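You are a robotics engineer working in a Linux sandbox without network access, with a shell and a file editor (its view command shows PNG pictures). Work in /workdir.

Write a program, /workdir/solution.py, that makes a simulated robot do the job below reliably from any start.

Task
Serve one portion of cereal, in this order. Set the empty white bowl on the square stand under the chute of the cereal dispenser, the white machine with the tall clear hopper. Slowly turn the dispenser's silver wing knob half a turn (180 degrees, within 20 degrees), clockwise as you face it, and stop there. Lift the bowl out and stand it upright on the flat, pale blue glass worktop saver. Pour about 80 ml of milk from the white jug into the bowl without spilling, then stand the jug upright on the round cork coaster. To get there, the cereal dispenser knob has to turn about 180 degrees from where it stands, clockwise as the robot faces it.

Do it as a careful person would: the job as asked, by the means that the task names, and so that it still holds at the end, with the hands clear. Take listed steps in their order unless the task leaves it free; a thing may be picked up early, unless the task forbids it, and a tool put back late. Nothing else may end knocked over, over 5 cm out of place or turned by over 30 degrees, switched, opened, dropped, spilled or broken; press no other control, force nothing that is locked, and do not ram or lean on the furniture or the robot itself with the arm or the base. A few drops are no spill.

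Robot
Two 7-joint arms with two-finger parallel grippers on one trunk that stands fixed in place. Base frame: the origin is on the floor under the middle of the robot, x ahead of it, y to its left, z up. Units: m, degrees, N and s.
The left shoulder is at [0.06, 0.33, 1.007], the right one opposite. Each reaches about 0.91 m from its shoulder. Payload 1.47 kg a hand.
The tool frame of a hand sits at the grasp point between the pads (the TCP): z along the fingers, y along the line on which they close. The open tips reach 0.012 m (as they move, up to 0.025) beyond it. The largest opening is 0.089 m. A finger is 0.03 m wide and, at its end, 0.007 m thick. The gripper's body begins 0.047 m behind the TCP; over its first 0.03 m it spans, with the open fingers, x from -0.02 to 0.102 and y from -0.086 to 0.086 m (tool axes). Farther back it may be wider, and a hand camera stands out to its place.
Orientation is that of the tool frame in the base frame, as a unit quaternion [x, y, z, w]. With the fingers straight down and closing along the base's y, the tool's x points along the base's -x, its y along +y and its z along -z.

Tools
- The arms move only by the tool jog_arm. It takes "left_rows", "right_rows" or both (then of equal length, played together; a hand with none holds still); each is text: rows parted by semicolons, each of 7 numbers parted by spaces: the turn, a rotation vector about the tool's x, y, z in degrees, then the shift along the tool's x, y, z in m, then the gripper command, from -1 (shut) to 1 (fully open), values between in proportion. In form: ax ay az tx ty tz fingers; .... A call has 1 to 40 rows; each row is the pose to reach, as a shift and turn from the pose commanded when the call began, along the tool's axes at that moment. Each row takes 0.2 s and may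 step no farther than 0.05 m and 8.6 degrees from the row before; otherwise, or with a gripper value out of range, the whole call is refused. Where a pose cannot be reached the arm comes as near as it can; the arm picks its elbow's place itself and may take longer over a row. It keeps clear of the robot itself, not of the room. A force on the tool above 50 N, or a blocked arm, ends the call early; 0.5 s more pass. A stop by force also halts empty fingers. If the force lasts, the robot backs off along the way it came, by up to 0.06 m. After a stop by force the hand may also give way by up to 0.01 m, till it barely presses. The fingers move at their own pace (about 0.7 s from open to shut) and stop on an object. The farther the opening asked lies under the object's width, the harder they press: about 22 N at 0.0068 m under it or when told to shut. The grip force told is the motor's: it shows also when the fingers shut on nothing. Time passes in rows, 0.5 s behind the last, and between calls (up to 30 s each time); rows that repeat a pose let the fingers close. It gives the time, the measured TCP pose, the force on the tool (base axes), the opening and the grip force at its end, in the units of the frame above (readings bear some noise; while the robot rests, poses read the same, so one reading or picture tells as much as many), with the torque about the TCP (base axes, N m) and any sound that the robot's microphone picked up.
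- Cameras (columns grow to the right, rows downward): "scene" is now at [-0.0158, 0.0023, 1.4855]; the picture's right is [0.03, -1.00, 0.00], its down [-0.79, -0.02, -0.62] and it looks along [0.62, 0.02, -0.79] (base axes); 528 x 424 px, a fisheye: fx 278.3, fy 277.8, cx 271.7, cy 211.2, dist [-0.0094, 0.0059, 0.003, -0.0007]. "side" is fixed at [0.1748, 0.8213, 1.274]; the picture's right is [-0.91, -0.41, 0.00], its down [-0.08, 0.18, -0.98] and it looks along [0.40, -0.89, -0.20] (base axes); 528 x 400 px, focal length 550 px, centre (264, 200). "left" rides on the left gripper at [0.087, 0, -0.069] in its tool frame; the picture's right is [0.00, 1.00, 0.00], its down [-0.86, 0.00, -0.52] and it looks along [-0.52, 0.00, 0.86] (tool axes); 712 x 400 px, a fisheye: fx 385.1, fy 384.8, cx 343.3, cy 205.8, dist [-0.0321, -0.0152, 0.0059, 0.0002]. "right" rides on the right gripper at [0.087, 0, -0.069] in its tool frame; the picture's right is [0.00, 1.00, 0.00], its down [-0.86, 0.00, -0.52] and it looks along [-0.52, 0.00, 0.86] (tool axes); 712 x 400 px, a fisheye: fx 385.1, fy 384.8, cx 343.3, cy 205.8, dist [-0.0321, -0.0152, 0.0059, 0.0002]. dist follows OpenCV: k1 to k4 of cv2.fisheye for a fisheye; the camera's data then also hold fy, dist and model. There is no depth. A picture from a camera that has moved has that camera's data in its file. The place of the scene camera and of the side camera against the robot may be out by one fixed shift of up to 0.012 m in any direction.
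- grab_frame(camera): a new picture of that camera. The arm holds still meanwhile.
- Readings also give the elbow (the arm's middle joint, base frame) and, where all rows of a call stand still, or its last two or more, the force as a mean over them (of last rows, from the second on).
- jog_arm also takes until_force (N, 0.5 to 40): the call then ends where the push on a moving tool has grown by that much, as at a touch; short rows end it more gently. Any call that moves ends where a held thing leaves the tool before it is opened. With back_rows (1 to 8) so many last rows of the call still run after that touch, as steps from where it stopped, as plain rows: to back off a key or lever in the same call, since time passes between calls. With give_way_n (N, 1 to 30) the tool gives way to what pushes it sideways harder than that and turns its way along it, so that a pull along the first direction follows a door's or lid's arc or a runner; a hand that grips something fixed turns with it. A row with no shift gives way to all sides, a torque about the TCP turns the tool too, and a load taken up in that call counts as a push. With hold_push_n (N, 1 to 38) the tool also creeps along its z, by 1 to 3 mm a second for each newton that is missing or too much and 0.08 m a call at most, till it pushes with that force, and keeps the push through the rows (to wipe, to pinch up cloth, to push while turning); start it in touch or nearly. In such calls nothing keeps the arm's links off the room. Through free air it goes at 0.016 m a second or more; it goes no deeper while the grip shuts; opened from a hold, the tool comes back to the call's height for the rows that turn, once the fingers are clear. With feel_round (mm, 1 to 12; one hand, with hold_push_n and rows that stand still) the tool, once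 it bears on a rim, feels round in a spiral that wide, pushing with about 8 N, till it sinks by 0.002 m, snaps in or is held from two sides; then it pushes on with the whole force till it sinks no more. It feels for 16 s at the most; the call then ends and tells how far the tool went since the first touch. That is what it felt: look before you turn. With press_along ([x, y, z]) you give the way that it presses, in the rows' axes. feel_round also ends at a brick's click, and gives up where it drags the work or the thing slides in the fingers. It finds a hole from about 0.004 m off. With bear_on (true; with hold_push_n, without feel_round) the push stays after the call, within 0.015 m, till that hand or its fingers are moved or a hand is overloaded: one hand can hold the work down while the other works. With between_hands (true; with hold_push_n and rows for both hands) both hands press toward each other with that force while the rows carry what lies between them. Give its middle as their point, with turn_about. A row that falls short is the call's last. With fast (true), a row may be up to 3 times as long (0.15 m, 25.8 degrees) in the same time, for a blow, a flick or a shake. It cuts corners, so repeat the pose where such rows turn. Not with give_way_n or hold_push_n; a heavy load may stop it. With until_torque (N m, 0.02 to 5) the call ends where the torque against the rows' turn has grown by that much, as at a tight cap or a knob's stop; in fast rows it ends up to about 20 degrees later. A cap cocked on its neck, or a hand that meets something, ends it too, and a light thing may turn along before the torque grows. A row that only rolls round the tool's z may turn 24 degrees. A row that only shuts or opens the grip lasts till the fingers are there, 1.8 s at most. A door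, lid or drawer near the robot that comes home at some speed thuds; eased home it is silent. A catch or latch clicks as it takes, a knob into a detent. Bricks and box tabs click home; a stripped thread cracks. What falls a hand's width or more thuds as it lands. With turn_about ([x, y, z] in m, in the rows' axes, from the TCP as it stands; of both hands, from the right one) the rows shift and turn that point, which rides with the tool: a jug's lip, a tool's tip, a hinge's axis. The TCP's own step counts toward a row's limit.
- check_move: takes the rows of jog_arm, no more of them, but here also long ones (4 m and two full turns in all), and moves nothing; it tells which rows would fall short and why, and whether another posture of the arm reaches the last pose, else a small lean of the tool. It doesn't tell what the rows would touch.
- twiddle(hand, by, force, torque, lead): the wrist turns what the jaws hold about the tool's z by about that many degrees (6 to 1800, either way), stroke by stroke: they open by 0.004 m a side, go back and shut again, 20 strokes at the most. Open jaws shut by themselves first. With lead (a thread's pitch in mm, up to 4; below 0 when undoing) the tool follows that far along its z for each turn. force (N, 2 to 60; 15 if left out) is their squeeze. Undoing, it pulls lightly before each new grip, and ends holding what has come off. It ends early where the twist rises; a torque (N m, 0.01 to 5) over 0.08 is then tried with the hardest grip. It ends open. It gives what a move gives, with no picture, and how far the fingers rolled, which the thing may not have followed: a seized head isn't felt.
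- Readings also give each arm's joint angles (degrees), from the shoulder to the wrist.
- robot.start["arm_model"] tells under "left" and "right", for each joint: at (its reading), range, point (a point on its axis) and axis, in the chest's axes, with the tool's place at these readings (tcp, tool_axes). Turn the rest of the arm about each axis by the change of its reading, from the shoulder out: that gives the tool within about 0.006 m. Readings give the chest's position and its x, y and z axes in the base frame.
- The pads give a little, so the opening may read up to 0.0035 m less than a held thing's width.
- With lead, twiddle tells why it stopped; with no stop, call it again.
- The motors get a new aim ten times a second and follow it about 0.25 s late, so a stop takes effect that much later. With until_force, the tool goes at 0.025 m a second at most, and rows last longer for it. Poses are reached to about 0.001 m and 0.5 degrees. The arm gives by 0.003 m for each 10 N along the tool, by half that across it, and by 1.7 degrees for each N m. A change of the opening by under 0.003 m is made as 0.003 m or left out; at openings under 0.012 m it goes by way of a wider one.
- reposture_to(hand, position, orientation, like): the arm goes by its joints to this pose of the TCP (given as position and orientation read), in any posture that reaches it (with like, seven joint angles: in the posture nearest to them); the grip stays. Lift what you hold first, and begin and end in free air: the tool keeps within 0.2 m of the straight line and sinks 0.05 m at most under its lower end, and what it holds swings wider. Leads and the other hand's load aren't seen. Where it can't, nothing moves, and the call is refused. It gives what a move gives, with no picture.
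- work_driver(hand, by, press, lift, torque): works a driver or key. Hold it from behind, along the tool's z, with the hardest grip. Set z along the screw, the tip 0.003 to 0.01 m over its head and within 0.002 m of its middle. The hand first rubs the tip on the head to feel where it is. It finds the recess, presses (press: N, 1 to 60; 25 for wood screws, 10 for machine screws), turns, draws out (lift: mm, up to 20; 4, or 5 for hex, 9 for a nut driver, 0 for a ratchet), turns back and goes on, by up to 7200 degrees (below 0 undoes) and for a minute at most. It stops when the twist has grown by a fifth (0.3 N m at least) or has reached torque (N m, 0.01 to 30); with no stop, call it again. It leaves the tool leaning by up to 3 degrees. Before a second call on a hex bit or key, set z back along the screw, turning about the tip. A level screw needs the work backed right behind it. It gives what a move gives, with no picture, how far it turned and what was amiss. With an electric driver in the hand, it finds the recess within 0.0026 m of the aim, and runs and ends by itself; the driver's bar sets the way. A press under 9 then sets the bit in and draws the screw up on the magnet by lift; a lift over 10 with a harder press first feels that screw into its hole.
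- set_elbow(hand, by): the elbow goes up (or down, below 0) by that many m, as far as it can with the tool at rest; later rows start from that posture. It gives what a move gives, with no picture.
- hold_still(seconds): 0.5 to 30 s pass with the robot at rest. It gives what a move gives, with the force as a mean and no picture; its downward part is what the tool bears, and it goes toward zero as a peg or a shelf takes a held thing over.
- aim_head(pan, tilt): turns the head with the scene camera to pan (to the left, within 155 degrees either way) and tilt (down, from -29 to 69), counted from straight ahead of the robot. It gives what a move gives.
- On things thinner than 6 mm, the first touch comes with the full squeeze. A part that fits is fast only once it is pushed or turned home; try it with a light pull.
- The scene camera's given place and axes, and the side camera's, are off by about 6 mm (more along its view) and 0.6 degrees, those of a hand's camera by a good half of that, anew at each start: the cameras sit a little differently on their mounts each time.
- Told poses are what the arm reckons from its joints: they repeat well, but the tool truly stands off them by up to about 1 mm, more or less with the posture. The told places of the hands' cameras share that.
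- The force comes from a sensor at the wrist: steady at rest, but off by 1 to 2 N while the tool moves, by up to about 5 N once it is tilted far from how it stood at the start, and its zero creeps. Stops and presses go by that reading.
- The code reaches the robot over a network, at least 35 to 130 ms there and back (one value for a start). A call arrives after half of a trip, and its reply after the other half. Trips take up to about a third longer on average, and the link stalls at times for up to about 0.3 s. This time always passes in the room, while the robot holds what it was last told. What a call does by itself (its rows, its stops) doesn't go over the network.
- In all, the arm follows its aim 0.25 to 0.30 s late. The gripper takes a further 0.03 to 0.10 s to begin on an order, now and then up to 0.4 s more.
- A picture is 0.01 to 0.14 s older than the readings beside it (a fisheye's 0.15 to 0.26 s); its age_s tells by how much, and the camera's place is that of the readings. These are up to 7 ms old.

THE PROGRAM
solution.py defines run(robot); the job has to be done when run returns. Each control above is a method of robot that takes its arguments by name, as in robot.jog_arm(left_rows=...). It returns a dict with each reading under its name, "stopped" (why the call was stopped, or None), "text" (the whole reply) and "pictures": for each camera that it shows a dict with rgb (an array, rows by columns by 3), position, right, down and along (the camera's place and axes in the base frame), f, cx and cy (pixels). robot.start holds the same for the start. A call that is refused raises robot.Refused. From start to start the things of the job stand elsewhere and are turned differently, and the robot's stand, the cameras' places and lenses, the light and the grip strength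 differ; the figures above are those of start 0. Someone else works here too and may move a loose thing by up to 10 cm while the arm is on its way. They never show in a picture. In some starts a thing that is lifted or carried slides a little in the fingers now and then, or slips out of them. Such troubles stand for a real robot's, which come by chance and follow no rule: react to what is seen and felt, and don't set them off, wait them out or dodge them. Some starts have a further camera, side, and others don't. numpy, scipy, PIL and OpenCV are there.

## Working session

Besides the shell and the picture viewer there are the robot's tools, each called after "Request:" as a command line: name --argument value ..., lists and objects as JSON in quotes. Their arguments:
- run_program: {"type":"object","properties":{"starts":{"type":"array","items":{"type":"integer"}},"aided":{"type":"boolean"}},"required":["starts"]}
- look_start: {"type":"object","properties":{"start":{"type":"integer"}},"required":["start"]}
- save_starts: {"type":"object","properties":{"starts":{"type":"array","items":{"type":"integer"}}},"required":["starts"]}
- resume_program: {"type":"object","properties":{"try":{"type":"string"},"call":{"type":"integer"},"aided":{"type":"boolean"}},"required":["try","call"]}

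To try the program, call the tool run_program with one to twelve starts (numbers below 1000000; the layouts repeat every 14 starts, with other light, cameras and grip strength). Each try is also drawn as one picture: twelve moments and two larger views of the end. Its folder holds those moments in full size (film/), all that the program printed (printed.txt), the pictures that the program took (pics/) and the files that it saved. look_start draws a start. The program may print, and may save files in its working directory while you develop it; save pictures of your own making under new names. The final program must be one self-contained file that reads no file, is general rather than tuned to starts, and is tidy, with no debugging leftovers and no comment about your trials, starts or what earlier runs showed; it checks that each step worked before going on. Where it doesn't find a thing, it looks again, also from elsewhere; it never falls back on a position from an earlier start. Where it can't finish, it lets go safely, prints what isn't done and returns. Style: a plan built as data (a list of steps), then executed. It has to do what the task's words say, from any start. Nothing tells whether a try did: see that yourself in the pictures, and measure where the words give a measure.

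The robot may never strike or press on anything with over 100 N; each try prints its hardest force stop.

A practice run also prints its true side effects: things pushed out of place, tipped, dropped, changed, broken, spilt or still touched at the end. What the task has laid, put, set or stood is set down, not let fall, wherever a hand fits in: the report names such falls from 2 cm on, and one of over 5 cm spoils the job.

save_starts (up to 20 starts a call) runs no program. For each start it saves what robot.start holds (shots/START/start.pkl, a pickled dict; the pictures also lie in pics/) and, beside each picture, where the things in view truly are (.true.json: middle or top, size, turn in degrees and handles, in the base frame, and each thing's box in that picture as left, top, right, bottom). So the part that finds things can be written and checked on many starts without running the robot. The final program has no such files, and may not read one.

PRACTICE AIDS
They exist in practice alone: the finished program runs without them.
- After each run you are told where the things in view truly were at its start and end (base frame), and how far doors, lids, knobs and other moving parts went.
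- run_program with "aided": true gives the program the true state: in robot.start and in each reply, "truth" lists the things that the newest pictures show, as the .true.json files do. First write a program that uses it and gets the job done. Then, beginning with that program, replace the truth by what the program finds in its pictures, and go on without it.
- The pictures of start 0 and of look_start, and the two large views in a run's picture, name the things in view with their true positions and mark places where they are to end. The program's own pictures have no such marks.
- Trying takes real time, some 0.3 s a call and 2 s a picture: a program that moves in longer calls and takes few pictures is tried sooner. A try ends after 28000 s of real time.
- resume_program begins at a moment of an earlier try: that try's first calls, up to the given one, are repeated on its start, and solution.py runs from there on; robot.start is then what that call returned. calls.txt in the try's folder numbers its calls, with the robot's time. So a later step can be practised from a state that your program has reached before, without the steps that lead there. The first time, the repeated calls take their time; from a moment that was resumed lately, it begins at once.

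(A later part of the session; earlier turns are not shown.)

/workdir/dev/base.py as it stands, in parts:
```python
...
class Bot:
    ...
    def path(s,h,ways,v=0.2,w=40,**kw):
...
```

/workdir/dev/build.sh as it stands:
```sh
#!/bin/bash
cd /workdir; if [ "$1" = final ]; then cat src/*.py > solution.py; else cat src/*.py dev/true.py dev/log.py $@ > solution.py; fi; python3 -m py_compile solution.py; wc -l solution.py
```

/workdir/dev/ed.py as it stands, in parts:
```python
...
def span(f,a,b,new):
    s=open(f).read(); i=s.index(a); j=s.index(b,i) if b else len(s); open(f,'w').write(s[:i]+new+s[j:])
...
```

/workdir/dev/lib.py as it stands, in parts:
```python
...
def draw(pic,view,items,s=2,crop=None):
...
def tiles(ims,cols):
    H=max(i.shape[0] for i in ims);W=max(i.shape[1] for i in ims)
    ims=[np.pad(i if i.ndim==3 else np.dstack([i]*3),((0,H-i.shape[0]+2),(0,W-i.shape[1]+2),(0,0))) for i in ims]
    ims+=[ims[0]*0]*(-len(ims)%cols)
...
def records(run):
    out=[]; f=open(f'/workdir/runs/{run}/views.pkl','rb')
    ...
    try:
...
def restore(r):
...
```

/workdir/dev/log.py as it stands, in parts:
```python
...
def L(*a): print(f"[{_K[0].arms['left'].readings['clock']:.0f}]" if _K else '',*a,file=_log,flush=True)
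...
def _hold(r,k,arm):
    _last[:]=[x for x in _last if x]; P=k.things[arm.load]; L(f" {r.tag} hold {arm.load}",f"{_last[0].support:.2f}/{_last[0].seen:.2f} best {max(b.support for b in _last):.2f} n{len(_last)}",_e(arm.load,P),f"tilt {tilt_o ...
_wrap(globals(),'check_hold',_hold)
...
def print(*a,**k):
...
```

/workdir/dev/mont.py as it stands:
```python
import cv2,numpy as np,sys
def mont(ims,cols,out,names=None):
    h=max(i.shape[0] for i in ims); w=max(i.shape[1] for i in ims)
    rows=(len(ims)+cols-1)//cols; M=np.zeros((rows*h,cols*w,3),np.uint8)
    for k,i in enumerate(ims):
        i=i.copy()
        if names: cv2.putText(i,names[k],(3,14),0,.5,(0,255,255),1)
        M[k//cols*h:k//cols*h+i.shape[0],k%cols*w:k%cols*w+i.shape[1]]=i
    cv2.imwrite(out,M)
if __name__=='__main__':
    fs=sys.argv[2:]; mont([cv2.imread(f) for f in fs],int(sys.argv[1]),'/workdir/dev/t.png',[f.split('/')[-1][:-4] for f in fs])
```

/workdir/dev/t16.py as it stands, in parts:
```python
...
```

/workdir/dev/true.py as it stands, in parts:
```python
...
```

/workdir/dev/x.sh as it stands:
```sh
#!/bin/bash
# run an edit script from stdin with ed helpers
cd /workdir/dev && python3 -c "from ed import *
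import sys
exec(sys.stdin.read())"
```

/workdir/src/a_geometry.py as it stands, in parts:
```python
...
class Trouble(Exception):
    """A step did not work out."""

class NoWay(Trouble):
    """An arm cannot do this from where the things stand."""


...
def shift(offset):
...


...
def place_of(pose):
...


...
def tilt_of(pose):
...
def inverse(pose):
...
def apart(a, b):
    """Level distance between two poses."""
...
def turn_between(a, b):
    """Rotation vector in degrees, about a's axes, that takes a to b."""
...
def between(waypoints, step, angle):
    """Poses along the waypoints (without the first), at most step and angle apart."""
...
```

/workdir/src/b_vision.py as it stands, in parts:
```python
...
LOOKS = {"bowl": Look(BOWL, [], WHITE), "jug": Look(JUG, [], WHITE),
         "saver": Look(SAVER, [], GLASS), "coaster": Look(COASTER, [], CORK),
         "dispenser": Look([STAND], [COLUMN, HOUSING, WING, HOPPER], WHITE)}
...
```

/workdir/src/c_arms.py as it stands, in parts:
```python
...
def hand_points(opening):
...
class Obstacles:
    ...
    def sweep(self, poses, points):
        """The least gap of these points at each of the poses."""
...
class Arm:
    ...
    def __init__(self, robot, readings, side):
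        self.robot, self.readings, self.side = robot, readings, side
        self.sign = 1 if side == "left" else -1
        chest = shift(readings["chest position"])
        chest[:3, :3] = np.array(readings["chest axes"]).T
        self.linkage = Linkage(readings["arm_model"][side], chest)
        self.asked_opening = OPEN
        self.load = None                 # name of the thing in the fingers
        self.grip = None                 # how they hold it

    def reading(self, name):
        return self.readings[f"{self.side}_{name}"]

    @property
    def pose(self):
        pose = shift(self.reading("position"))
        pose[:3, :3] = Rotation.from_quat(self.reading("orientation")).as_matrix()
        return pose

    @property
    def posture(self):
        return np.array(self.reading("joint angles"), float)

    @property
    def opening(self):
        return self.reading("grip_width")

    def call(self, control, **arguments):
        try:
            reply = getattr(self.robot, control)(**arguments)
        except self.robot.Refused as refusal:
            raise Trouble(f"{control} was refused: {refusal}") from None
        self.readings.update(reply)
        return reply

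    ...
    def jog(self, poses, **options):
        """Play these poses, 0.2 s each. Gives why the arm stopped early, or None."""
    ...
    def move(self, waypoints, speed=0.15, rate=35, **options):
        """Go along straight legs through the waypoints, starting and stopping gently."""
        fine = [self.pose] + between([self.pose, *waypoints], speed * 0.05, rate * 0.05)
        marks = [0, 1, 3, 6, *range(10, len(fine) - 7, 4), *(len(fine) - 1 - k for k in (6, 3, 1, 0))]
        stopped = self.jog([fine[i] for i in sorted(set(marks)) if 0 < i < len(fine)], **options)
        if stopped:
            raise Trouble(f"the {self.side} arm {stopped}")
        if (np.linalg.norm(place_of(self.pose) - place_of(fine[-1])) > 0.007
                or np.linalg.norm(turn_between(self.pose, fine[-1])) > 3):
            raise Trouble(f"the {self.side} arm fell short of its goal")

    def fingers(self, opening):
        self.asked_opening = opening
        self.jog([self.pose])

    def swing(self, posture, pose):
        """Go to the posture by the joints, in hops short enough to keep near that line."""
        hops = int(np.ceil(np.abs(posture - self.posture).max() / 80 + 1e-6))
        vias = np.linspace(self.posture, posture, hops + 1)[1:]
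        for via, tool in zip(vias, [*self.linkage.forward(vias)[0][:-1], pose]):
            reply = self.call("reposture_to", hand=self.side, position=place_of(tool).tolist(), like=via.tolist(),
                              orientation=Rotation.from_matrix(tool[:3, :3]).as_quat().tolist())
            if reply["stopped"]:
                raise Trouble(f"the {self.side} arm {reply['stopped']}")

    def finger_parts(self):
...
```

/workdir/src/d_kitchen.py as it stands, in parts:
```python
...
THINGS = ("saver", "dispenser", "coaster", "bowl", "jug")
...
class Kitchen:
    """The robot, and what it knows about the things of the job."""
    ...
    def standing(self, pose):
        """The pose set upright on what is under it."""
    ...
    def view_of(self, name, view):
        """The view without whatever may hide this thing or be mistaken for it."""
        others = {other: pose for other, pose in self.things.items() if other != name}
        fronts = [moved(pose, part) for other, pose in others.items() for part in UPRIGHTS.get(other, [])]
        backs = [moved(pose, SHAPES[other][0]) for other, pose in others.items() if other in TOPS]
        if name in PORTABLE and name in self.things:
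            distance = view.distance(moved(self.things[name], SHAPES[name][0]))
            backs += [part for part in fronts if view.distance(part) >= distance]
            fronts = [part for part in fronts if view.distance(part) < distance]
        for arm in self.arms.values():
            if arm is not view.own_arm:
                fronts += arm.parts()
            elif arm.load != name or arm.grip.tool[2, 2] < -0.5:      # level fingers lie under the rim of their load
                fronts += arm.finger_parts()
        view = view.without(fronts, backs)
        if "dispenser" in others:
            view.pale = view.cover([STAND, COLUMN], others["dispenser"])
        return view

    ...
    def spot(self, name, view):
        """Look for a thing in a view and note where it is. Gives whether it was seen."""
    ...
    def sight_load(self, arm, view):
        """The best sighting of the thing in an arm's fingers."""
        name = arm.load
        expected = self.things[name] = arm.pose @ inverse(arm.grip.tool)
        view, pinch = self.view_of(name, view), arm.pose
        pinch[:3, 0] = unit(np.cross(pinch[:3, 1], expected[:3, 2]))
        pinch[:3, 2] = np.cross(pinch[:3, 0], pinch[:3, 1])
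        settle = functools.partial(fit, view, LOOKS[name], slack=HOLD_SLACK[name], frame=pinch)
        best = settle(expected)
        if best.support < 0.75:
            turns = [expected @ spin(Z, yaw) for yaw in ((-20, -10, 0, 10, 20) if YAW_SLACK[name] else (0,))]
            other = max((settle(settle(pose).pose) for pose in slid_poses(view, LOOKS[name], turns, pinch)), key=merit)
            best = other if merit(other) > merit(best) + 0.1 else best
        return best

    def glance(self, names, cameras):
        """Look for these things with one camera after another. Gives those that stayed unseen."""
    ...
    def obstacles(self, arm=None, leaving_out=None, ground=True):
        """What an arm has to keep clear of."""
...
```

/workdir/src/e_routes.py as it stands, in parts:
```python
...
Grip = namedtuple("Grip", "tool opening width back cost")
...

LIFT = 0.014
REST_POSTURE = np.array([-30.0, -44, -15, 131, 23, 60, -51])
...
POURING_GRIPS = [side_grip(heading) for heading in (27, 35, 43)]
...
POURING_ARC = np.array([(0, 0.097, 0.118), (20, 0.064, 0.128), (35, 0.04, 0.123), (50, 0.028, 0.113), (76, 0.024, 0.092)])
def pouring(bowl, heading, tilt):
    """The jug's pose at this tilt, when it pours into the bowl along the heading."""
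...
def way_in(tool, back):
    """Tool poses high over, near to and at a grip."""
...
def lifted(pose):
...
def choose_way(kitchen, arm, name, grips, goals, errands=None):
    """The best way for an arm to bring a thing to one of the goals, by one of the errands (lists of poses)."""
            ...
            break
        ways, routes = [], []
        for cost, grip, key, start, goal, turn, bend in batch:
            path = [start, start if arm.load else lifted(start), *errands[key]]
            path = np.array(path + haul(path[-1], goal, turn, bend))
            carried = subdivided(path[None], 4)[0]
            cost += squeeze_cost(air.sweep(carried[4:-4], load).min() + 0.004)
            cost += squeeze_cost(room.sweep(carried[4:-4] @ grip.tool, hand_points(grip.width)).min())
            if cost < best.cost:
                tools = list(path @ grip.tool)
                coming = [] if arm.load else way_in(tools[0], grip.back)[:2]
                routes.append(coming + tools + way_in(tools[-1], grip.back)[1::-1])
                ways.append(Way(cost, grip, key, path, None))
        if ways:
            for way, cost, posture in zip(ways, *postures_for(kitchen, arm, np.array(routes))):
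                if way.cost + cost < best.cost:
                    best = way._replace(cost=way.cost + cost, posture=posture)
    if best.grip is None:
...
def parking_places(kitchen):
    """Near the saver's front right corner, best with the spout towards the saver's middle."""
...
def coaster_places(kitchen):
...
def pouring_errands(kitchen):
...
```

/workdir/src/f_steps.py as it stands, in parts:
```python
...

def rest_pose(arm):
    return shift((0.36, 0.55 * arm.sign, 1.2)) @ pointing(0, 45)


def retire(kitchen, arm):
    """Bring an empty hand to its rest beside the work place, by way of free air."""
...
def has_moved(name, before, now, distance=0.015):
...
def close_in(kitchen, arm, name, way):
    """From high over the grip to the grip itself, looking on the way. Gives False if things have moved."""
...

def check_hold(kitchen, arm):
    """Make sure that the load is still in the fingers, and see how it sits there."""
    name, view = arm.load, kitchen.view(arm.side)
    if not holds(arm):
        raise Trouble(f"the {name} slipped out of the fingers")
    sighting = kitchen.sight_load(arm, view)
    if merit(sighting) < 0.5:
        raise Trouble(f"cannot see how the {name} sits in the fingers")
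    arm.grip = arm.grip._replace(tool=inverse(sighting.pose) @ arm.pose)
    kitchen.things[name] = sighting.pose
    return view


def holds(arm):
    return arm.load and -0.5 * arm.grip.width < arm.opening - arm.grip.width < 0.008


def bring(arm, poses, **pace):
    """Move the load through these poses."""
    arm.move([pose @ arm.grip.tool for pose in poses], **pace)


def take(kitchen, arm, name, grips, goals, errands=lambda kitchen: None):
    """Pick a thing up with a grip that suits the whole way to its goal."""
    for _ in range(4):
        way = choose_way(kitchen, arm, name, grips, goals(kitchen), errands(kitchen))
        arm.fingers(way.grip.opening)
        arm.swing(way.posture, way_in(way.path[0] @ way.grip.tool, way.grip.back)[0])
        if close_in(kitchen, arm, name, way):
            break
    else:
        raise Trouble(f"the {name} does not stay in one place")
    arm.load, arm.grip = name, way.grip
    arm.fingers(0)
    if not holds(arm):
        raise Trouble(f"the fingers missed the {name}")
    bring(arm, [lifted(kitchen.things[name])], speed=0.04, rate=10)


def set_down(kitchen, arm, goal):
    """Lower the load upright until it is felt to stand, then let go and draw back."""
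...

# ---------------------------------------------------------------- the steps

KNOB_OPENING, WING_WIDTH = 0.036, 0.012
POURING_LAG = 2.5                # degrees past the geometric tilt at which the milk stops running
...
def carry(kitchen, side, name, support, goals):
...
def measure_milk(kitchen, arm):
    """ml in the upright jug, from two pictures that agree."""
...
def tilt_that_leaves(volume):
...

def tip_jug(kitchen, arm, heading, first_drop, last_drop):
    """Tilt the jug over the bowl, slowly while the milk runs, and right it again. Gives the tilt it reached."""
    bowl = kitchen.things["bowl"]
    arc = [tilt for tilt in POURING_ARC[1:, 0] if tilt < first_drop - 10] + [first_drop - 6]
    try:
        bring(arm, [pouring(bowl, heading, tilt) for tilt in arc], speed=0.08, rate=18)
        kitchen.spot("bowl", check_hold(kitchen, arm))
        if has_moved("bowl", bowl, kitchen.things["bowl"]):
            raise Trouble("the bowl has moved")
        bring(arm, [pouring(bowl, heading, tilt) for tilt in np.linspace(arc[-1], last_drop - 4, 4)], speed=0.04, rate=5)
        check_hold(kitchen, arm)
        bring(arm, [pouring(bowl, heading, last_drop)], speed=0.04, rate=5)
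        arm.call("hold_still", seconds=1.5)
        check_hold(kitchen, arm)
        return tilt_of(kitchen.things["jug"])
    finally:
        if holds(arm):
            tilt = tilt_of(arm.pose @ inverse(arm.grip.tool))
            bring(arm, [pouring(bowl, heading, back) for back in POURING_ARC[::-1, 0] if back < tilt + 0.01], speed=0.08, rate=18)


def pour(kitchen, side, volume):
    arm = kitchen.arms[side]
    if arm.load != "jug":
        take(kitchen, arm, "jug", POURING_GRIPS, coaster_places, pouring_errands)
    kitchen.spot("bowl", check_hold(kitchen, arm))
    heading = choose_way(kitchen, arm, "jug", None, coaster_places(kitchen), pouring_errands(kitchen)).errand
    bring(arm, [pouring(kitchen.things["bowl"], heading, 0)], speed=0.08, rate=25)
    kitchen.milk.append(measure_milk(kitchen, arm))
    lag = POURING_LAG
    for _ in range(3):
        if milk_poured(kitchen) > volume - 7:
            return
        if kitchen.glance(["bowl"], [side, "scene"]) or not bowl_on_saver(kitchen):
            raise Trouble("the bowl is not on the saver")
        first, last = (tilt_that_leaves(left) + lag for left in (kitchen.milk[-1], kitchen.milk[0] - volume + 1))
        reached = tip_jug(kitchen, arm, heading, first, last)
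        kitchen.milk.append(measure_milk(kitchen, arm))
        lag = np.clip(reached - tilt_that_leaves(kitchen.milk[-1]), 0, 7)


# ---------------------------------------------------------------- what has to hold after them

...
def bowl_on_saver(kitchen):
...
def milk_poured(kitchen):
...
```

```bash
cd /workdir && sed -n 205,236p runs/008_start0/log.txt | cut -c1-170; cat dev/e6.py | head -12; python3 - <<'E'
import sys; sys.path.insert(0,'dev')
from lib import *
R=records('011_start8'); r=R[26]; print(r.keys(), list(r['readings'].keys()))
E
```

```text
[220]    #126 jog r [0.695, -0.456, 0.985] q [-4, 24, -27, 110, 104, 68, -128] F [-1.0, 0.5, 3.2] w 0.0725  
[220] TIP_JUG 49.8044986077973 (90, 30.00842298664817, 49.7514927531825)
[221]  #128 right hold jug ['0.30/0.60', '0.30/0.55'] err(9,5,19,12d) tilt 0.4 true 3 grip [-3.0, -2.0, 56.0]
[221] MILK_LEVEL 0.07900000000000007 
[222]  #130 right hold jug ['0.27/0.60', '0.27/0.56'] err(9,5,19,12d) tilt 0.4 true 3 grip [-3.0, -2.0, 56.0]
[222] MILK_LEVEL 0.07950000000000007 
[222] MEASURE_MILK 237.74421351323537 
[222]  #131 right spot bowl True sup0.82 seen0.54 n9 err(0,1,-2) [0.698, -0.31, 0.908]
[226]    #132 jog r [0.695, -0.423, 1.012] q [9, 13, -27, 113, 90, 39, -135] F [0.6, 0.2, -3.3] w 0.0725  
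[226]  #133 right hold jug ['0.33/0.61', '0.31/0.59'] err(8,-11,18,12d) tilt 28.3 true 27 grip [-3.0, -2.0, 56.0]
[226]  #133 right spot bowl True sup0.99 seen0.55 n1 err(-0,0,-2) [0.698, -0.311, 0.908]
[232]    #134 jog r [0.694, -0.404, 1.028] q [17, 9, -24, 115, 76, 18, -136] F [0.5, 0.4, -3.5] w 0.0725  
[232]  #135 right hold jug ['0.29/0.62', '0.29/0.63'] err(9,-22,24,10d) tilt 50.3 true 49 grip [-3.0, -2.0, 56.0]
[234]    #136 jog r [0.696, -0.402, 1.029] q [18, 9, -24, 115, 74, 14, -135] F [0.7, 0.4, -3.4] w 0.0725  
[237]  #138 right hold jug ['0.22/0.62', '0.29/0.61'] err(9,-23,25,10d) tilt 54.1 true 53 grip [-3.0, -2.0, 56.0]
[241]    #139 jog r [0.695, -0.455, 0.985] q [-5, 24, -25, 110, 103, 67, -128] F [-0.7, 0.6, 3.3] w 0.0725  
[241] TIP_JUG 54.14969040496355 (90, np.float64(34.50842298664817), np.float64(54.2514927531825))
[242]  #141 right hold jug ['0.27/0.60', '0.29/0.56'] err(9,4,19,11d) tilt 0.2 true 3 grip [-3.0, -2.0, 56.0]
[242] MILK_LEVEL 0.07925000000000007 
[244]  #143 right hold jug ['0.25/0.59', '0.31/0.56'] err(8,4,19,11d) tilt 0.2 true 3 grip [-3.0, -2.0, 56.0]
[244] MILK_LEVEL 0.07925000000000007 
[244] MEASURE_MILK 237.74421351323537 
[244]  #144 right spot bowl True sup0.83 seen0.54 n9 err(-0,1,-2) [0.698, -0.31, 0.908]
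[248]    #145 jog r [0.695, -0.423, 1.012] q [7, 12, -25, 113, 90, 39, -135] F [0.5, 0.4, -3.3] w 0.0725  
[248]  #146 right hold jug ['0.28/0.60', '0.30/0.57'] err(8,-11,19,12d) tilt 28.3 true 27 grip [-3.0, -2.0, 56.0]
[248]  #146 right spot bowl True sup0.99 seen0.55 n1 err(-0,0,-2) [0.698, -0.311, 0.907]
[254]    #147 jog r [0.695, -0.404, 1.028] q [16, 9, -22, 115, 76, 17, -135] F [0.5, 0.3, -3.1] w 0.0725  
[254]  #148 right hold jug ['0.25/0.62', '0.28/0.60'] err(9,-22,24,10d) tilt 50.5 true 49 grip [-3.0, -2.0, 56.0]
[256]    #149 jog r [0.695, -0.402, 1.03] q [17, 8, -22, 116, 74, 14, -135] F [0.3, 0.3, -3.3] w 0.0725  
[258]  #151 right hold jug ['0.22/0.61', '0.31/0.61'] err(8,-24,26,9d) tilt 54.2 true 53 grip [-3.0, -2.0, 56.0]
[263]    #152 jog r [0.695, -0.455, 0.984] q [-3, 24, -28, 110, 104, 68, -129] F [0.7, -0.1, 4.0] w 0.0725  
[263] TIP_JUG 54.20458750221352 (90, np.float64(34.50842298664817), np.float64(54.2514927531825))
def run(robot):
    readings=dict(robot.start); arms={s:Arm(robot,readings,s) for s in('left','right')}
    L,R=arms['left'],arms['right']; data=[]; T={}
    def pic(c,tag):
        rep=L.call('grab_frame',camera=c); T.update(true_poses(rep['truth']))
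        data.append(dict(cam=c,tag=tag,pic=rep['pictures'][c],pose={s:a.pose for s,a in arms.items()},opening={s:a.opening for s,a in arms.items()},readings={k:v for k,v in readings.items() if k not in('pictures','truth')},truth=dict(T)))
    def goto(a,pose,like=None):
        q,m=a.linkage.solve(pose[None],(a.posture if like is None else np.array(like,float))[None],30,tidy=.3)
        a.swing(q[0],pose); print(a.side,readings['clock'],q[0].round(),m,a.posture)
    L.call('aim_head',pan=0,tilt=40)
    for a in (L,R):
        goto(a,shift((.36,a.sign*.55,1.2))@pointing(0,45),[-50,-42,-4,130,36,66,-61])
dict_keys(['n', 'g', 'cam', 'readings', 'things', 'doubt', 'mounts', 'true', 'tilt', 'arms', 'file']) ['stopped', 'clock', 'left_position', 'left_orientation', 'left_wrist_force', 'left_wrist_torque', 'left_grip_width', 'left_grasp_force', 'left_joint angles', 'left_elbow', 'right_position', 'right_orientation', 'right_wrist_force', 'right_wrist_torque', 'right_grip_width', 'right_grasp_force', 'right_joint angles', 'right_elbow', 'chest position', 'chest axes', 'head pan, tilt', 'truth', 'arm_model', 'left_mean force', 'right_mean force', "left joints allow a turn about the tool's z of", 'taken', "right joints allow a turn about the tool's z of"]
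```

```bash
cd /workdir && sed -n 188,205p runs/008_start0/log.txt | cut -c1-170
cat > dev/res.py <<'E'
def resumed(robot,run,n):
    f=open(f'/workdir/runs/{run}/views.pkl','rb')
    while 1:
        r=pickle.load(f)
        if r['n']==n: break
    class R:
        Refused=robot.Refused; start={**r['readings'],**robot.start}
        def __getattr__(s,a): return getattr(robot,a)
    k=Kitchen(R()); k.things=dict(r['things']); k.doubt=dict(r['doubt']); k.mount_errors=dict(r['mounts'])
    for s,(load,grip,o) in r['arms'].items(): a=k.arms[s]; a.load,a.grip,a.asked_opening=load,grip and Grip(*grip),o
    return k
E
cat > dev/e8.py <<'E'
def run(robot):
    k=resumed(robot,'011_start8',26); arm=k.arms['right']
    way=choose_way(k,arm,'jug',None,parking_places(k))
    poses=between([arm.pose,*[p@arm.grip.tool for p in way.path[2:-1]]],0.005,2)
    L('N',len(poses))
    for i in range(0,len(poses),10):
        s=arm.jog(poses[i:i+10],until_force=2)
        L('stopped',s, [ (t['centre'],t.get('tilt')) for t in arm.readings['truth'] if t['name']=='milk jug'])
        if s: break
    check_hold(k,arm); arm.call('hold_still',seconds=1); check_hold(k,arm)
    L(arm.reading('wrist_force'))
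E
dev/build.sh dev/res.py dev/e8.py
```

```text
[194]  #112 right hold jug ['0.89/0.59', '0.89/0.59'] err(0,0,-2,-0d) tilt 0.5 true 0 grip [-3.0, -2.0, 56.0]
[194]  #112 right spot bowl True sup0.88 seen0.66 n1 err(1,0,-0) [0.699, -0.311, 0.909]
[194] WAY right jug c19 g0.0 e90 (25,15,up)>(65,15,up) yaw30 q[-5, 11, -27, 126, 107, 59, -134]
[199]    #113 jog r [0.695, -0.457, 0.985] q [-5, 23, -25, 110, 103, 67, -128] F [-0.6, -0.7, 2.9] w 0.0725  
[200]  #115 right hold jug ['0.29/0.60', '0.27/0.56'] err(10,5,19,12d) tilt 0.5 true 3 grip [-3.0, -2.0, 56.0]
[200] MILK_LEVEL 0.07950000000000007 
[201]  #117 right hold jug ['0.32/0.59', '0.31/0.55'] err(10,5,19,12d) tilt 0.5 true 3 grip [-3.0, -2.0, 56.0]
[201] MILK_LEVEL 0.07900000000000007 
[201] MEASURE_MILK 237.74421351323537 
[201]  #118 right spot bowl True sup0.86 seen0.55 n9 err(-0,0,-2) [0.698, -0.311, 0.908]
[205]    #119 jog r [0.695, -0.429, 1.011] q [5, 14, -25, 112, 92, 44, -134] F [0.4, 0.2, -3.3] w 0.0725  
[205]  #120 right hold jug ['0.32/0.60', '0.36/0.59'] err(10,-8,18,12d) tilt 23.5 true 23 grip [-3.0, -2.0, 56.0]
[205]  #120 right spot bowl True sup0.98 seen0.58 n1 err(-0,1,-2) [0.698, -0.31, 0.907]
[211]    #121 jog r [0.694, -0.407, 1.026] q [13, 9, -22, 114, 79, 22, -135] F [0.3, 0.4, -3.5] w 0.0725  
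[211]  #122 right hold jug ['0.24/0.62', '0.27/0.59'] err(9,-20,23,11d) tilt 45.8 true 45 grip [-3.0, -2.0, 56.0]
[213]    #123 jog r [0.696, -0.404, 1.028] q [15, 9, -22, 115, 77, 18, -136] F [0.6, 0.3, -3.4] w 0.0725  
[215]  #125 right hold jug ['0.29/0.61', '0.30/0.59'] err(10,-21,23,11d) tilt 49.8 true 49 grip [-3.0, -2.0, 56.0]
[220]    #126 jog r [0.695, -0.456, 0.985] q [-4, 24, -27, 110, 104, 68, -128] F [-1.0, 0.5, 3.2] w 0.0725  
1599 solution.py
```

Request:
resume_program --try "011_start8" --call 26 --aided true

```text
start 8: the program ran to its end; ended at 50 s after 4 calls; force stops 0; side effects: milk jug is still touched; picture: runs/012_start8/film.png
truly, at the start (base frame, m): cereal bowl middle [0.551, 0.327, 0.933], turned 8.0 degrees; cereal dispenser stand top [0.705, 0.07, 0.916], turned -90.0 degrees; cereal dispenser knob middle [0.662, 0.07, 1.064], turned to 0.0 degrees (shut 0.0, open 360.0); glass worktop saver middle [0.71, -0.28, 0.907], turned -88.0 degrees; milk jug middle [0.48, 0.049, 0.955], turned 103.0 degrees; cork coaster middle [0.5, -0.17, 0.908], turned -90.0 degrees
truly, at the end (base frame, m): cereal bowl middle [0.551, 0.327, 0.933], turned 8.0 degrees; cereal dispenser stand top [0.705, 0.07, 0.916], turned -90.0 degrees; cereal dispenser knob middle [0.662, 0.07, 1.064], turned to 0.0 degrees (shut 0.0, open 360.0); glass worktop saver middle [0.71, -0.28, 0.907], turned -88.0 degrees; milk jug middle [0.488, 0.009, 0.955], turned 106.0 degrees; cork coaster middle [0.5, -0.17, 0.908], turned -90.0 degrees; cereal dispenser middle [0.72, 0.07, 1.1], turned -90.0 degrees; oat biscuit middle [0.917, 0.071, 0.97], turned -80.0 degrees; oat biscuit middle [0.916, 0.07, 0.948], turned -80.0 degrees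; biscuit jar middle [0.92, 0.07, 0.985], turned -80.0 degrees; oat biscuit middle [0.917, 0.066, 0.926], turned -80.0 degrees; oat biscuit middle [0.922, 0.072, 0.981], turned -80.0 degrees; biscuit jar lid middle [0.92, 0.07, 1.078], turned -80.0 degrees; oat biscuit middle [0.924, 0.066, 0.959], turned -80.0 degrees; oat biscuit middle [0.923, 0.073, 0.937], turned -80.0 degrees; oat biscuit middle [0.924, 0.071, 0.915], turned -80.0 degrees
truly, parts that move: cereal dispenser knob turns from 0 (shut) to 360 (open) degrees: 0 at the start, 0 to 0 on the way, 0 at the end; kettle switch turns from 0 (shut) to 14 (open) degrees: 0 at the start, 0 to 0 on the way, 0 at the end
```

```bash
cd /workdir && cut -c1-260 runs/012_start8/log.txt
```

```text
[44] WAY right jug c6 g0.0 eNone (62,70,up)>(-54,70,up) yaw-11 q[31, 3, 7, 114, 11, 45, -30]
[44] N 102
[47]    #1 jog r [0.496, -0.005, 1.004] q [29, 1, 5, 116, 12, 46, -35] F [0.8, -0.4, 0.4] w 0.0748 stopped in row 9 (right hand): the force on the tool changed by as much as was asked; the  
[47] stopped stopped in row 9 (right hand): the force on the tool changed by as much as was asked; the commanded pose now lies on the row's line, as far along as the tool got [([0.489, 0.009, 0.955], 2)]
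[47]  #2 right hold jug 0.47/0.58 best 0.79 n13 err(1,-1,-0,1d) tilt 2.0 true 2 grip [5.0, -5.0, 99.0]
[50]  #4 right hold jug 0.78/0.64 best 0.78 n1 err(2,-0,0,1d) tilt 2.2 true 2 grip [4.0, -4.0, 99.0]
[50] [0.1, -1.1, 2.8]
```

```bash
cd /workdir && python3 - <<'E'
import sys; sys.path.insert(0,'dev')
from lib import *
R=records('011_start8')
ims=[]
for n in (48,89,92,95):
    k,v,p=restore(R[n]); arm=v.own_arm
    s=k.sight_load(arm,v); T=R[n]['true']['bowl']; print(n,s.support,s.seen,(s.pose-T)[:3,3]*1000,R[n]['tilt'])
    vv=k.view_of(arm.load,v)
    im=draw(p,vv,[(LOOKS[arm.load],s.pose)],s=2)
    ims.append(im[100:800,400:1424] if n==48 else im[100:800,0:1024])
tiles([cv2.resize(i,None,fx=.65,fy=.65,interpolation=cv2.INTER_AREA) for i in ims],2)
E
```

```text
48 0.9855477809906006 0.48188406229019165 [-0.0073  3.5148  2.1045] {'bowl': 2, 'stand': None, 'knob': None, 'saver': 0, 'jug': 0, 'coaster': 0, 'switch': None, 'dispenser': 0, 'biscuit': 0, 'jar': 0, 'lid': 0, 'canister': 0, 'base': 0, 'kettle': 0, 'bank': 0, 'cord': None}
89 0.9380322098731995 0.3018450438976288 [ 0.2928  2.1597 -1.3637] {'bowl': 2, 'stand': None, 'knob': None, 'saver': 0, 'jug': 0, 'coaster': 0, 'switch': None, 'dispenser': 0, 'biscuit': 0, 'jar': 0, 'lid': 0, 'canister': 0, 'base': 0, 'kettle': 0, 'bank': 0, 'cord': None}
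92 0.8566551804542542 0.6311787366867065 [ 4.9008  1.2921 -1.1703] {'bowl': 2, 'stand': None, 'knob': None, 'saver': 0, 'jug': 0, 'coaster': 0, 'switch': None, 'dispenser': 0, 'biscuit': 0, 'jar': 0, 'lid': 0, 'canister': 0, 'base': 0, 'kettle': 0, 'bank': 0, 'cord': None}
95 0.857619047164917 0.5938697457313538 [ 5.7131  1.8312 -2.7259] {'bowl': 1, 'stand': None, 'knob': None, 'saver': 0, 'jug': 0, 'coaster': 0, 'switch': None, 'dispenser': 0, 'biscuit': 0, 'jar': 0, 'lid': 0, 'canister': 0, 'base': 0, 'kettle': 0, 'bank': 0, 'cord': None}
```

View /workdir/dev/t.png

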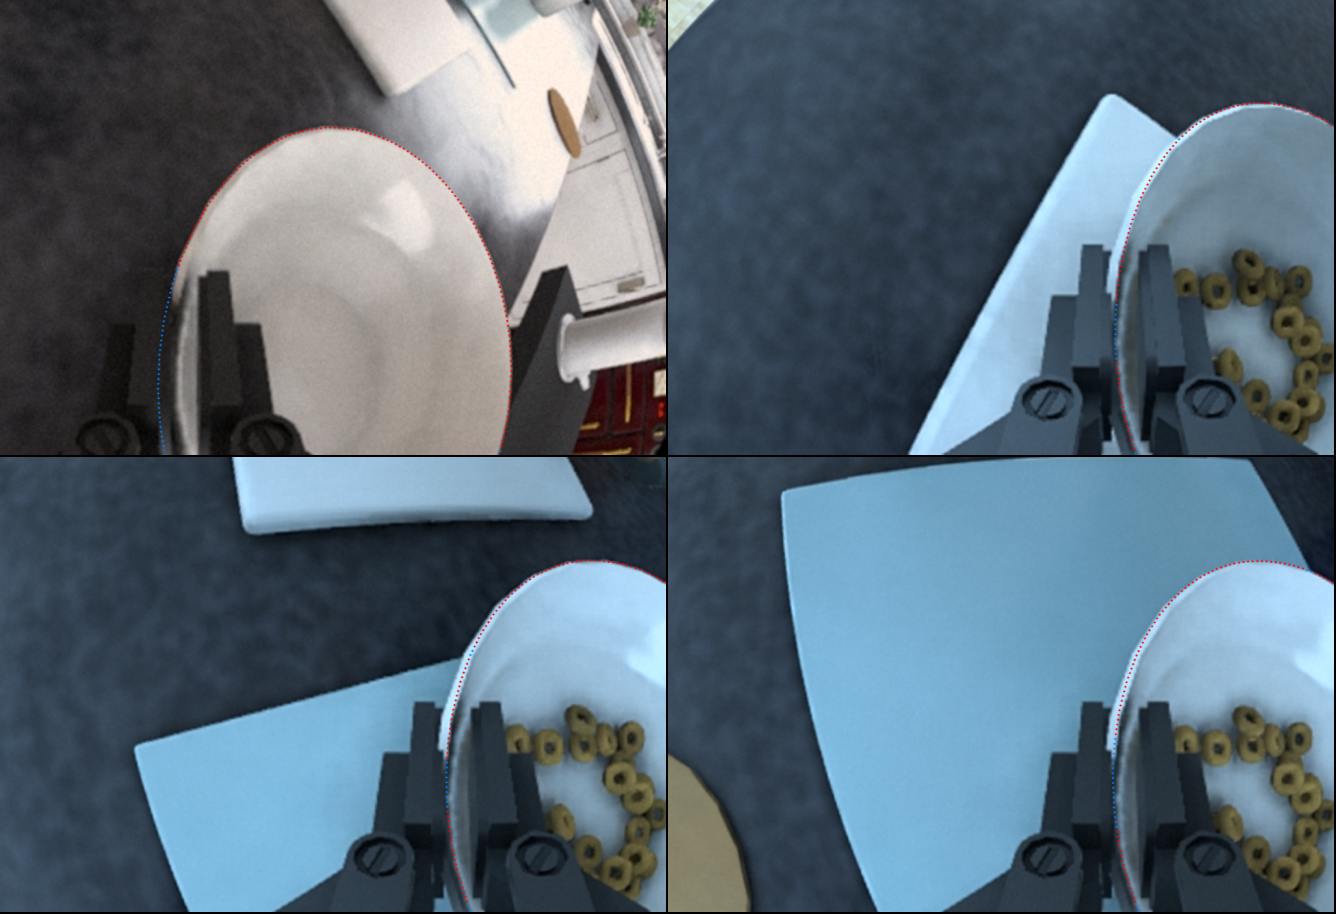

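```bash
cd /workdir && dev/x.sh <<'E'
sub(A,'''class NoWay(Trouble):''','''class Stopped(Trouble):
    """A move ended early, as at a touch."""


class NoWay(Trouble):''')
sub(C,'''        self.grip = None                 # how they hold it
''','''        self.grip = None                 # how they hold it
        self.first_grip = None           # how they took it
        self.unladen = 0.0               # the wrist's upward force just before that
''')
sub(C,'''            raise Trouble(f"the {self.side} arm {stopped}")
        if (np''','''            raise Stopped(f"the {self.side} arm {stopped}")
        if (np''')
sub(C,'''raise Trouble(f"the {self.side} arm {reply['stopped']}")''','''raise Stopped(f"the {self.side} arm {reply['stopped']}")''')
sub(C,'''    def call(self, control''','''    @property
    def borne(self):
        """The weight that the fingers carry."""
        return self.unladen - self.reading("wrist_force")[2]

    @property
    def load_pose(self):
        return self.pose @ inverse(self.grip.tool)

    def holds(self):
        return self.load and -0.5 * self.grip.width < self.opening - self.grip.width < 0.008

    def call(self, control''')
sub(C,'''    def fingers(self, opening):''','''    def steer(self, poses, **pace):
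        """Move the load through these poses."""
        self.move([pose @ self.grip.tool for pose in poses], **pace)

    def fingers(self, opening):''')
sub(D,'''            elif arm.load != name or arm.grip.tool[2, 2] < -0.5:      # level fingers lie under the rim of their load
                fronts += arm.finger_parts()
''','''            elif arm.load == name == "bowl":
                fingers = arm.finger_parts()
                fronts += fingers + [np.vstack(fingers[:3] + fingers[5:8])]
            elif arm.load != name or arm.grip.tool[2, 2] < -0.5:      # level fingers lie under the rim of their load
                fronts += arm.finger_parts()
''')
sub(D,'expected = self.things[name] = arm.pose @ inverse(arm.grip.tool)','expected = self.things[name] = arm.load_pose')
sub(D,'if best.support < 0.75:','if best.support < 0.7 and best.seen > 0.15:')
sub(E,'LIFT = 0.014','LIFT = 0.01                      # loads are carried low, so that one that slips lands upright')
sub(E,'''            if cost < best.cost:
                tools''','''            cost += 5 * any(apart(pose, kitchen.things["coaster"]) < 0.095 for pose in carried)
            if cost < best.cost:
                tools''')
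span(F,'def check_hold(kitchen, arm):','# ---------------------------------------------------------------- the steps','''def check_hold(kitchen, arm):
    """Make sure that the load still hangs well in the fingers, and see how it sits there. Gives the view."""
    name, view = arm.load, kitchen.view(arm.side)
    if not arm.holds():
        raise Trouble(f"the {name} slipped out of the fingers")
    sighting = kitchen.sight_load(arm, view)
    if sighting.seen > 0.2:
        if sighting.support < 0.5:
            raise Trouble(f"cannot see how the {name} sits in the fingers")
        arm.grip = arm.grip._replace(tool=inverse(sighting.pose) @ arm.pose)
        kitchen.things[name] = sighting.pose
    first, now = arm.first_grip.tool, arm.grip.tool
    if np.linalg.norm(place_of(now) - place_of(first)) > 0.012 or np.linalg.norm(turn_between(first, now)) > 14:
        raise Trouble(f"the {name} has slid in the fingers")
    if tilt_of(arm.load_pose) < 15 and arm.borne < FELT:
        raise Trouble(f"the {name} rests on something")
    return view


def bring(kitchen, arm, poses):
    """Carry the load through these poses, feeling for a slip or a touch and looking after each leg. Gives the last view."""
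    for pose in poses:
        while True:
            start = arm.pose
            try:
                arm.steer([pose], speed=0.025, rate=20, until_force=FELT + 0.4)
                break
            except Stopped:
                check_hold(kitchen, arm)
                if apart(start, arm.pose) < 0.015 and np.linalg.norm(turn_between(start, arm.pose)) < 10:
                    raise Trouble(f"the {arm.load} meets something") from None
        view = check_hold(kitchen, arm)
    return view


def take(kitchen, arm, name, grips, goals, errands=lambda kitchen: None):
    """Pick a thing up with a grip that suits the whole way to its goal."""
    for _ in range(4):
        way = choose_way(kitchen, arm, name, grips, goals(kitchen), errands(kitchen))
        arm.fingers(way.grip.opening)
        arm.swing(way.posture, way_in(way.path[0] @ way.grip.tool, way.grip.back)[0])
        if close_in(kitchen, arm, name, way):
            break
    else:
        raise Trouble(f"the {name} does not stay in one place")
    arm.load, arm.grip, arm.first_grip, arm.unladen = name, way.grip, way.grip, arm.reading("wrist_force")[2]
    arm.fingers(0)
    if not arm.holds():
        raise Trouble(f"the fingers missed the {name}")
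    arm.steer([lifted(kitchen.things[name])], speed=0.04, rate=10)


def lower(arm, place):
    """Lower the load upright until it is felt to stand. Gives whether it was."""
    return arm.jog(between([arm.pose, shift(-0.012 * Z) @ place @ arm.grip.tool], 0.003, 2), until_force=FELT + 0.7)


def let_go(kitchen, arm):
    kitchen.things[arm.load], kitchen.doubt[arm.load] = kitchen.standing(arm.load_pose), 0.01
    arm.fingers(arm.grip.opening)
    arm.load = None
    high, near, _ = way_in(arm.pose, arm.grip.back)
    arm.move([near], speed=0.05)
    arm.move([high], speed=0.1)


def put(kitchen, arm, support, goals):
    """Carry the load to one of the goals on the support, watching both on the way, and set it down."""
    name, view = arm.load, check_hold(kitchen, arm)
    for _ in range(4):
        kitchen.spot(support, view)
        kitchen.glance([other for other in THINGS if other != name], ["scene"])
        way, planned = choose_way(kitchen, arm, name, None, goals(kitchen)), kitchen.things[support]
        view = bring(kitchen, arm, way.path[2:-2])
        if not kitchen.spot(support, view):
            kitchen.glance([support], ["scene"])
        if not has_moved(support, planned, kitchen.things[support]):
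            break
    else:
        raise Trouble(f"the {support} does not stay in one place")
    over, goal = kitchen.things[support] @ inverse(planned) @ way.path[-2:]
    bring(kitchen, arm, [over])
    if not lower(arm, goal):
        raise Trouble(f"felt nothing under the {name}")
    if arm.holds() and arm.load_pose[2, 3] > goal[2, 3] + 0.007:
        check_hold(kitchen, arm)
        raise Trouble(f"the {name} did not come down on its place")
    let_go(kitchen, arm)


def free_hand(kitchen, arm):
    """After a mishap: stand the load where it is, if it is still held, and draw the hand back."""
    if arm.holds() and (arm.borne > FELT or tilt_of(arm.load_pose) > 5):
        place = kitchen.standing(arm.load_pose)
        arm.jog(between([arm.pose, shift(0.005 * Z) @ place @ arm.grip.tool], 0.003, 2), until_force=6)
        if arm.borne > FELT:
            lower(arm, place)
    if arm.load:
        let_go(kitchen, arm)
    elif arm.asked_opening == 0 or kitchen.obstacles(arm).sweep(arm.pose, hand_points(arm.asked_opening)) < 0.015:
        arm.fingers(arm.asked_opening or KNOB_OPENING)
        arm.move([arm.pose @ shift(-0.06 * Z)], speed=0.05)
    retire(kitchen, arm)


''')
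sub(F,'''def rest_pose(arm):''','''FELT = 1.4                       # N: about half the weight of the bowl or the jug


def rest_pose(arm):''')
span(F,'def tip_jug(','# ---------------------------------------------------------------- what has to hold','''def tip_jug(kitchen, arm, heading, first_drop, last_drop):
    """Tilt the jug over the bowl, slowly while the milk runs, and right it again. Gives the tilt it reached."""
    bowl = kitchen.things["bowl"]
    arc = [tilt for tilt in POURING_ARC[1:, 0] if tilt < first_drop - 10] + [first_drop - 6]
    try:
        arm.steer([pouring(bowl, heading, tilt) for tilt in arc], speed=0.08, rate=18)
        kitchen.spot("bowl", check_hold(kitchen, arm))
        if has_moved("bowl", bowl, kitchen.things["bowl"]):
            raise Trouble("the bowl has moved")
        arm.steer([pouring(bowl, heading, tilt) for tilt in np.linspace(arc[-1], last_drop - 4, 4)], speed=0.04, rate=5)
        check_hold(kitchen, arm)
        arm.steer([pouring(bowl, heading, last_drop)], speed=0.04, rate=5)
        arm.call("hold_still", seconds=1.5)
        check_hold(kitchen, arm)
        return tilt_of(arm.load_pose)
    finally:
        if arm.holds():
            arc = [tilt for tilt in POURING_ARC[::-1, 0] if tilt < tilt_of(arm.load_pose) + 0.01]
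            arm.steer([pouring(bowl, heading, tilt) for tilt in arc], speed=0.08, rate=18)


def pour(kitchen, side, volume):
    arm = kitchen.arms[side]
    if arm.load != "jug":
        try:
            take(kitchen, arm, "jug", POURING_GRIPS, coaster_places, pouring_errands)
        except NoWay:
            retire(kitchen, arm)
            carry(kitchen, side, "jug", "saver", parking_places)
            return
    kitchen.spot("bowl", check_hold(kitchen, arm))
    heading = choose_way(kitchen, arm, "jug", None, coaster_places(kitchen), pouring_errands(kitchen)).errand
    bring(kitchen, arm, [pouring(kitchen.things["bowl"], heading, 0)])
    kitchen.milk.append(measure_milk(kitchen, arm))
    lag = POURING_LAG
    for _ in range(3):
        if milk_poured(kitchen) > volume - 7:
            return
        if kitchen.glance(["bowl"], [side, "scene"]) or not bowl_on_saver(kitchen):
            raise Trouble("the bowl is not on the saver")
        first, last = (tilt_that_leaves(left) + lag for left in (kitchen.milk[-1], kitchen.milk[0] - volume + 1))
        reached = tip_jug(kitchen, arm, heading, first, last)
        kitchen.milk.append(measure_milk(kitchen, arm))
        lag = np.clip(reached - tilt_that_leaves(kitchen.milk[-1]), 0, 7)


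''')
sub('/workdir/dev/lib.py',"a.load,a.grip,a.asked_opening=load,grip and Grip(*grip),o","a.load,a.grip,a.asked_opening=load,grip and Grip(*grip),o; a.first_grip=a.grip")
sub('/workdir/dev/res.py',"a.load,a.grip,a.asked_opening=load,grip and Grip(*grip),o","a.load,a.grip,a.asked_opening=load,grip and Grip(*grip),o; a.first_grip=a.grip")
sub('/workdir/dev/log.py','''tilt {tilt_of(P):.1f}''','''borne {arm.borne:.1f} tilt {tilt_of(P):.1f}''')
E
grep -n "holds(\|bring(\|set_down" src/*.py; python3 - <<'E'
import sys; sys.path.insert(0,'/workdir/dev')
from lib import *
for run in ['011_start8','008_start1','008_start2','008_start3']:
  try: R=records(run)
  except Exception as e: print(run,e); continue
  for n,r in R.items():
    if r['cam']!='scene' and r['arms'][r['cam']][0]=='bowl':
        k,v,p=restore(r); arm=v.own_arm
        s=k.sight_load(arm,v); T=r['true']['bowl']; print(run,n,f"{s.support:.2f} {s.seen:.2f}",((arm.load_pose-T)[:3,3]*1000).round(1),((s.pose-T)[:3,3]*1000).round(1),r['tilt']['bowl'],round(tilt_of(s.pose),1))
E
```

```text
src/c_arms.py:196:    def holds(self):
src/f_steps.py:78:    if not arm.holds():
src/f_steps.py:94:def bring(kitchen, arm, poses):
src/f_steps.py:122:    if not arm.holds():
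src/f_steps.py:148:        view = bring(kitchen, arm, way.path[2:-2])
src/f_steps.py:156:    bring(kitchen, arm, [over])
src/f_steps.py:159:    if arm.holds() and arm.load_pose[2, 3] > goal[2, 3] + 0.007:
src/f_steps.py:167:    if arm.holds() and (arm.borne > FELT or tilt_of(arm.load_pose) > 5):
src/f_steps.py:305:        if arm.holds():
src/f_steps.py:321:    bring(kitchen, arm, [pouring(kitchen.things["bowl"], heading, 0)])
011_start8 48 0.99 0.48 [-1.   2.8  3.9] [-0.   3.4  2.1] 2 1.2
011_start8 51 0.84 0.31 [-0.2  3.3  1.4] [-1.1  2.9  0.7] 1 1.4
011_start8 53 0.94 0.11 [-1.3  3.6  1.1] [-1.1  1.9  2. ] 1 1.2
011_start8 89 0.97 0.25 [ 1.7 -1.  -2.2] [-1.6  1.  -1.5] 2 0.3
011_start8 92 0.99 0.50 [ 2.2  1.8 -0.7] [ 3.2  1.2 -0.8] 2 2.0
011_start8 95 0.99 0.49 [ 4.5  1.5 -1.8] [ 4.1  1.7 -2.2] 1 1.0
008_start1 [Errno 2] No such file or directory: '/workdir/runs/008_start1/views.pkl'
008_start2 [Errno 2] No such file or directory: '/workdir/runs/008_start2/views.pkl'
008_start3 [Errno 2] No such file or directory: '/workdir/runs/008_start3/views.pkl'
```

```bash
cd /workdir && dev/build.sh && cat > dev/sum.sh <<'E'
#!/bin/bash
# summary of runs with prefix $1
for d in /workdir/runs/$1_start*; do echo "== $(basename $d)"; grep -a "PRINT\|CRASH\|MEASURE\|Error" $d/log.txt | cut -c1-150; grep -a "KNOB" $d/log.txt | tail -1; done
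E
chmod +x dev/sum.sh; python3 dev/t16.py 0 2>&1 | tail -15 | cut -c1-220
```

```text
1620 solution.py
6 bowl 1.3s c27 g0.0 eNone (-56,35,up)>(-56,35,up) yaw55 q[-33, 7, -5, 105, 57, 80, -78]
6 bowl 2.1s c33 g0.0 eNone (84,35,up)>(31,35,up) yaw142 q[1, 16, 1, 96, 58, 72, -138]
6 jug 4.9s c26 g2.0 e90 (20,15,up)>(43,15,up) yaw0 q[-19, -9, -32, 133, 85, 63, -122]
8 jug 1.4s c11 g0.0 eNone (61,70,up)>(-53,70,up) yaw-11 q[-19, -12, 49, 108, 21, 63, -37]
8 bowl 1.3s c26 g0.0 eNone (-56,35,up)>(-56,35,up) yaw55 q[-18, 1, -19, 114, 57, 79, -78]
8 bowl 2.5s c35 g0.0 eNone (84,35,up)>(51,35,up) yaw162 q[-1, 18, 16, 94, 56, 60, -130]
8 jug 5.1s c27 g0.0 e90 (24,15,up)>(65,15,up) yaw30 q[21, -33, -53, 144, 75, 35, -119]
10 jug 2.0s c30 g0.0 eNone (44,70,up)>(102,70,up) yaw-36 q[37, 10, 8, 89, -2, 61, 2]
10 bowl 1.1s c26 g0.0 eNone (-36,35,up)>(-56,35,up) yaw55 q[-30, 16, -8, 96, 63, 66, -67]
10 bowl 2.5s c38 g0.0 eNone (84,35,up)>(31,35,up) yaw142 q[-1, 18, 16, 94, 56, 60, -130]
10 jug 8.0s c35 g2.0 e90 (7,15,up)>(73,15,up) yaw30 q[48, -61, -49, 168, 40, -31, -75]
12 jug 1.5s c8 g0.0 eNone (43,70,up)>(-53,70,up) yaw-11 q[9, -23, 10, 123, 14, 62, -29]
12 bowl 1.5s c27 g0.0 eNone (-56,35,up)>(-56,35,up) yaw55 q[-18, -3, -11, 118, 59, 72, -75]
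12 bowl 2.0s c33 g0.0 eNone (84,35,up)>(31,35,up) yaw142 q[1, 16, 1, 96, 58, 72, -138]
12 jug 5.4s c28 g2.0 e90 (32,15,up)>(58,15,up) yaw15 q[-39, 6, -19, 118, 79, 82, -123]
```

Request:
run_program --starts '[8,0]' --aided true

```text
start 8: the program ran to its end; ended at 338 s after 175 calls; force stops 0; side effects: none; picture: runs/013_start8/film.png
truly, at the start (base frame, m): cereal bowl middle [0.551, 0.327, 0.933], turned 8.0 degrees; cereal dispenser stand top [0.705, 0.07, 0.916], turned -90.0 degrees; cereal dispenser knob middle [0.662, 0.07, 1.064], turned to 0.0 degrees (shut 0.0, open 360.0); glass worktop saver middle [0.71, -0.28, 0.907], turned -88.0 degrees; milk jug middle [0.48, 0.049, 0.955], turned 103.0 degrees; cork coaster middle [0.5, -0.17, 0.908], turned -90.0 degrees
truly, at the end (base frame, m): cereal bowl middle [0.699, -0.261, 0.938], turned -28.0 degrees; cereal dispenser stand top [0.704, 0.071, 0.916], turned -90.0 degrees; cereal dispenser knob middle [0.661, 0.071, 1.064], turned to 179.9 degrees (shut 0.0, open 360.0); glass worktop saver middle [0.71, -0.28, 0.907], turned -88.0 degrees; milk jug middle [0.515, -0.155, 0.961], turned 44.0 degrees; cork coaster middle [0.5, -0.17, 0.908], turned -90.0 degrees; kettle switch middle [0.671, -0.68, 0.943], turned to 0.0 degrees (shut 0.0, open 14.0)
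truly, parts that move: cereal dispenser knob turns from 0 (shut) to 360 (open) degrees: 0 at the start, -0.1 to 180 on the way, 179.9 at the end; kettle switch turns from 0 (shut) to 14 (open) degrees: 0 at the start, 0 to 0 on the way, 0 at the end; kettle lid turns from 0 (shut) to 82 (open) degrees: -0 at the start, -0 to -0 on the way, -0 at the end; swing bin flap turns from -65 (shut) to 65 (open) degrees: 0 at the start, 0 to 0 on the way, 0 at the end
pour the milk: the jug has slid in the fingers
done: knob turned by 180 degrees, 80 ml of milk poured

start 0: the program ran to its end; ended at 301 s after 159 calls; force stops 0; side effects: none; picture: runs/013_start0/film.png
truly, at the start (base frame, m): cereal bowl middle [0.741, 0.258, 0.933], turned -176.0 degrees; cereal dispenser stand top [0.705, 0.02, 0.916], turned -90.0 degrees; cereal dispenser knob middle [0.662, 0.02, 1.064], turned to 0.0 degrees (shut 0.0, open 360.0); glass worktop saver middle [0.71, -0.33, 0.907], turned -88.0 degrees; milk jug middle [0.523, 0.021, 0.955], turned -39.0 degrees; cork coaster middle [0.485, -0.222, 0.908], turned -111.0 degrees
truly, at the end (base frame, m): cereal bowl middle [0.7, -0.311, 0.938], turned 139.0 degrees; cereal dispenser stand top [0.705, 0.021, 0.916], turned -90.0 degrees; cereal dispenser knob middle [0.661, 0.021, 1.064], turned to 177.6 degrees (shut 0.0, open 360.0); glass worktop saver middle [0.71, -0.33, 0.907], turned -88.0 degrees; milk jug middle [0.502, -0.213, 0.961], turned 30.0 degrees; cork coaster middle [0.485, -0.222, 0.908], turned -111.0 degrees; kettle switch middle [0.671, -0.73, 0.943], turned to 0.0 degrees (shut 0.0, open 14.0)
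truly, parts that move: cereal dispenser knob turns from 0 (shut) to 360 (open) degrees: 0 at the start, 0 to 180 on the way, 177.6 at the end; kettle switch turns from 0 (shut) to 14 (open) degrees: 0 at the start, 0 to 0 on the way, 0 at the end; kettle lid turns from 0 (shut) to 82 (open) degrees: -0 at the start, -0 to -0 on the way, -0 at the end; wall switch of the power bank socket turns from -12 (shut) to 12 (open) degrees: 12 at the start, 12 to 12 on the way, 12 at the end; swing bin flap turns from -65 (shut) to 65 (open) degrees: 0 at the start, 0 to 0 on the way, 0 at the end
done: knob turned by 180 degrees, 80 ml of milk poured
```

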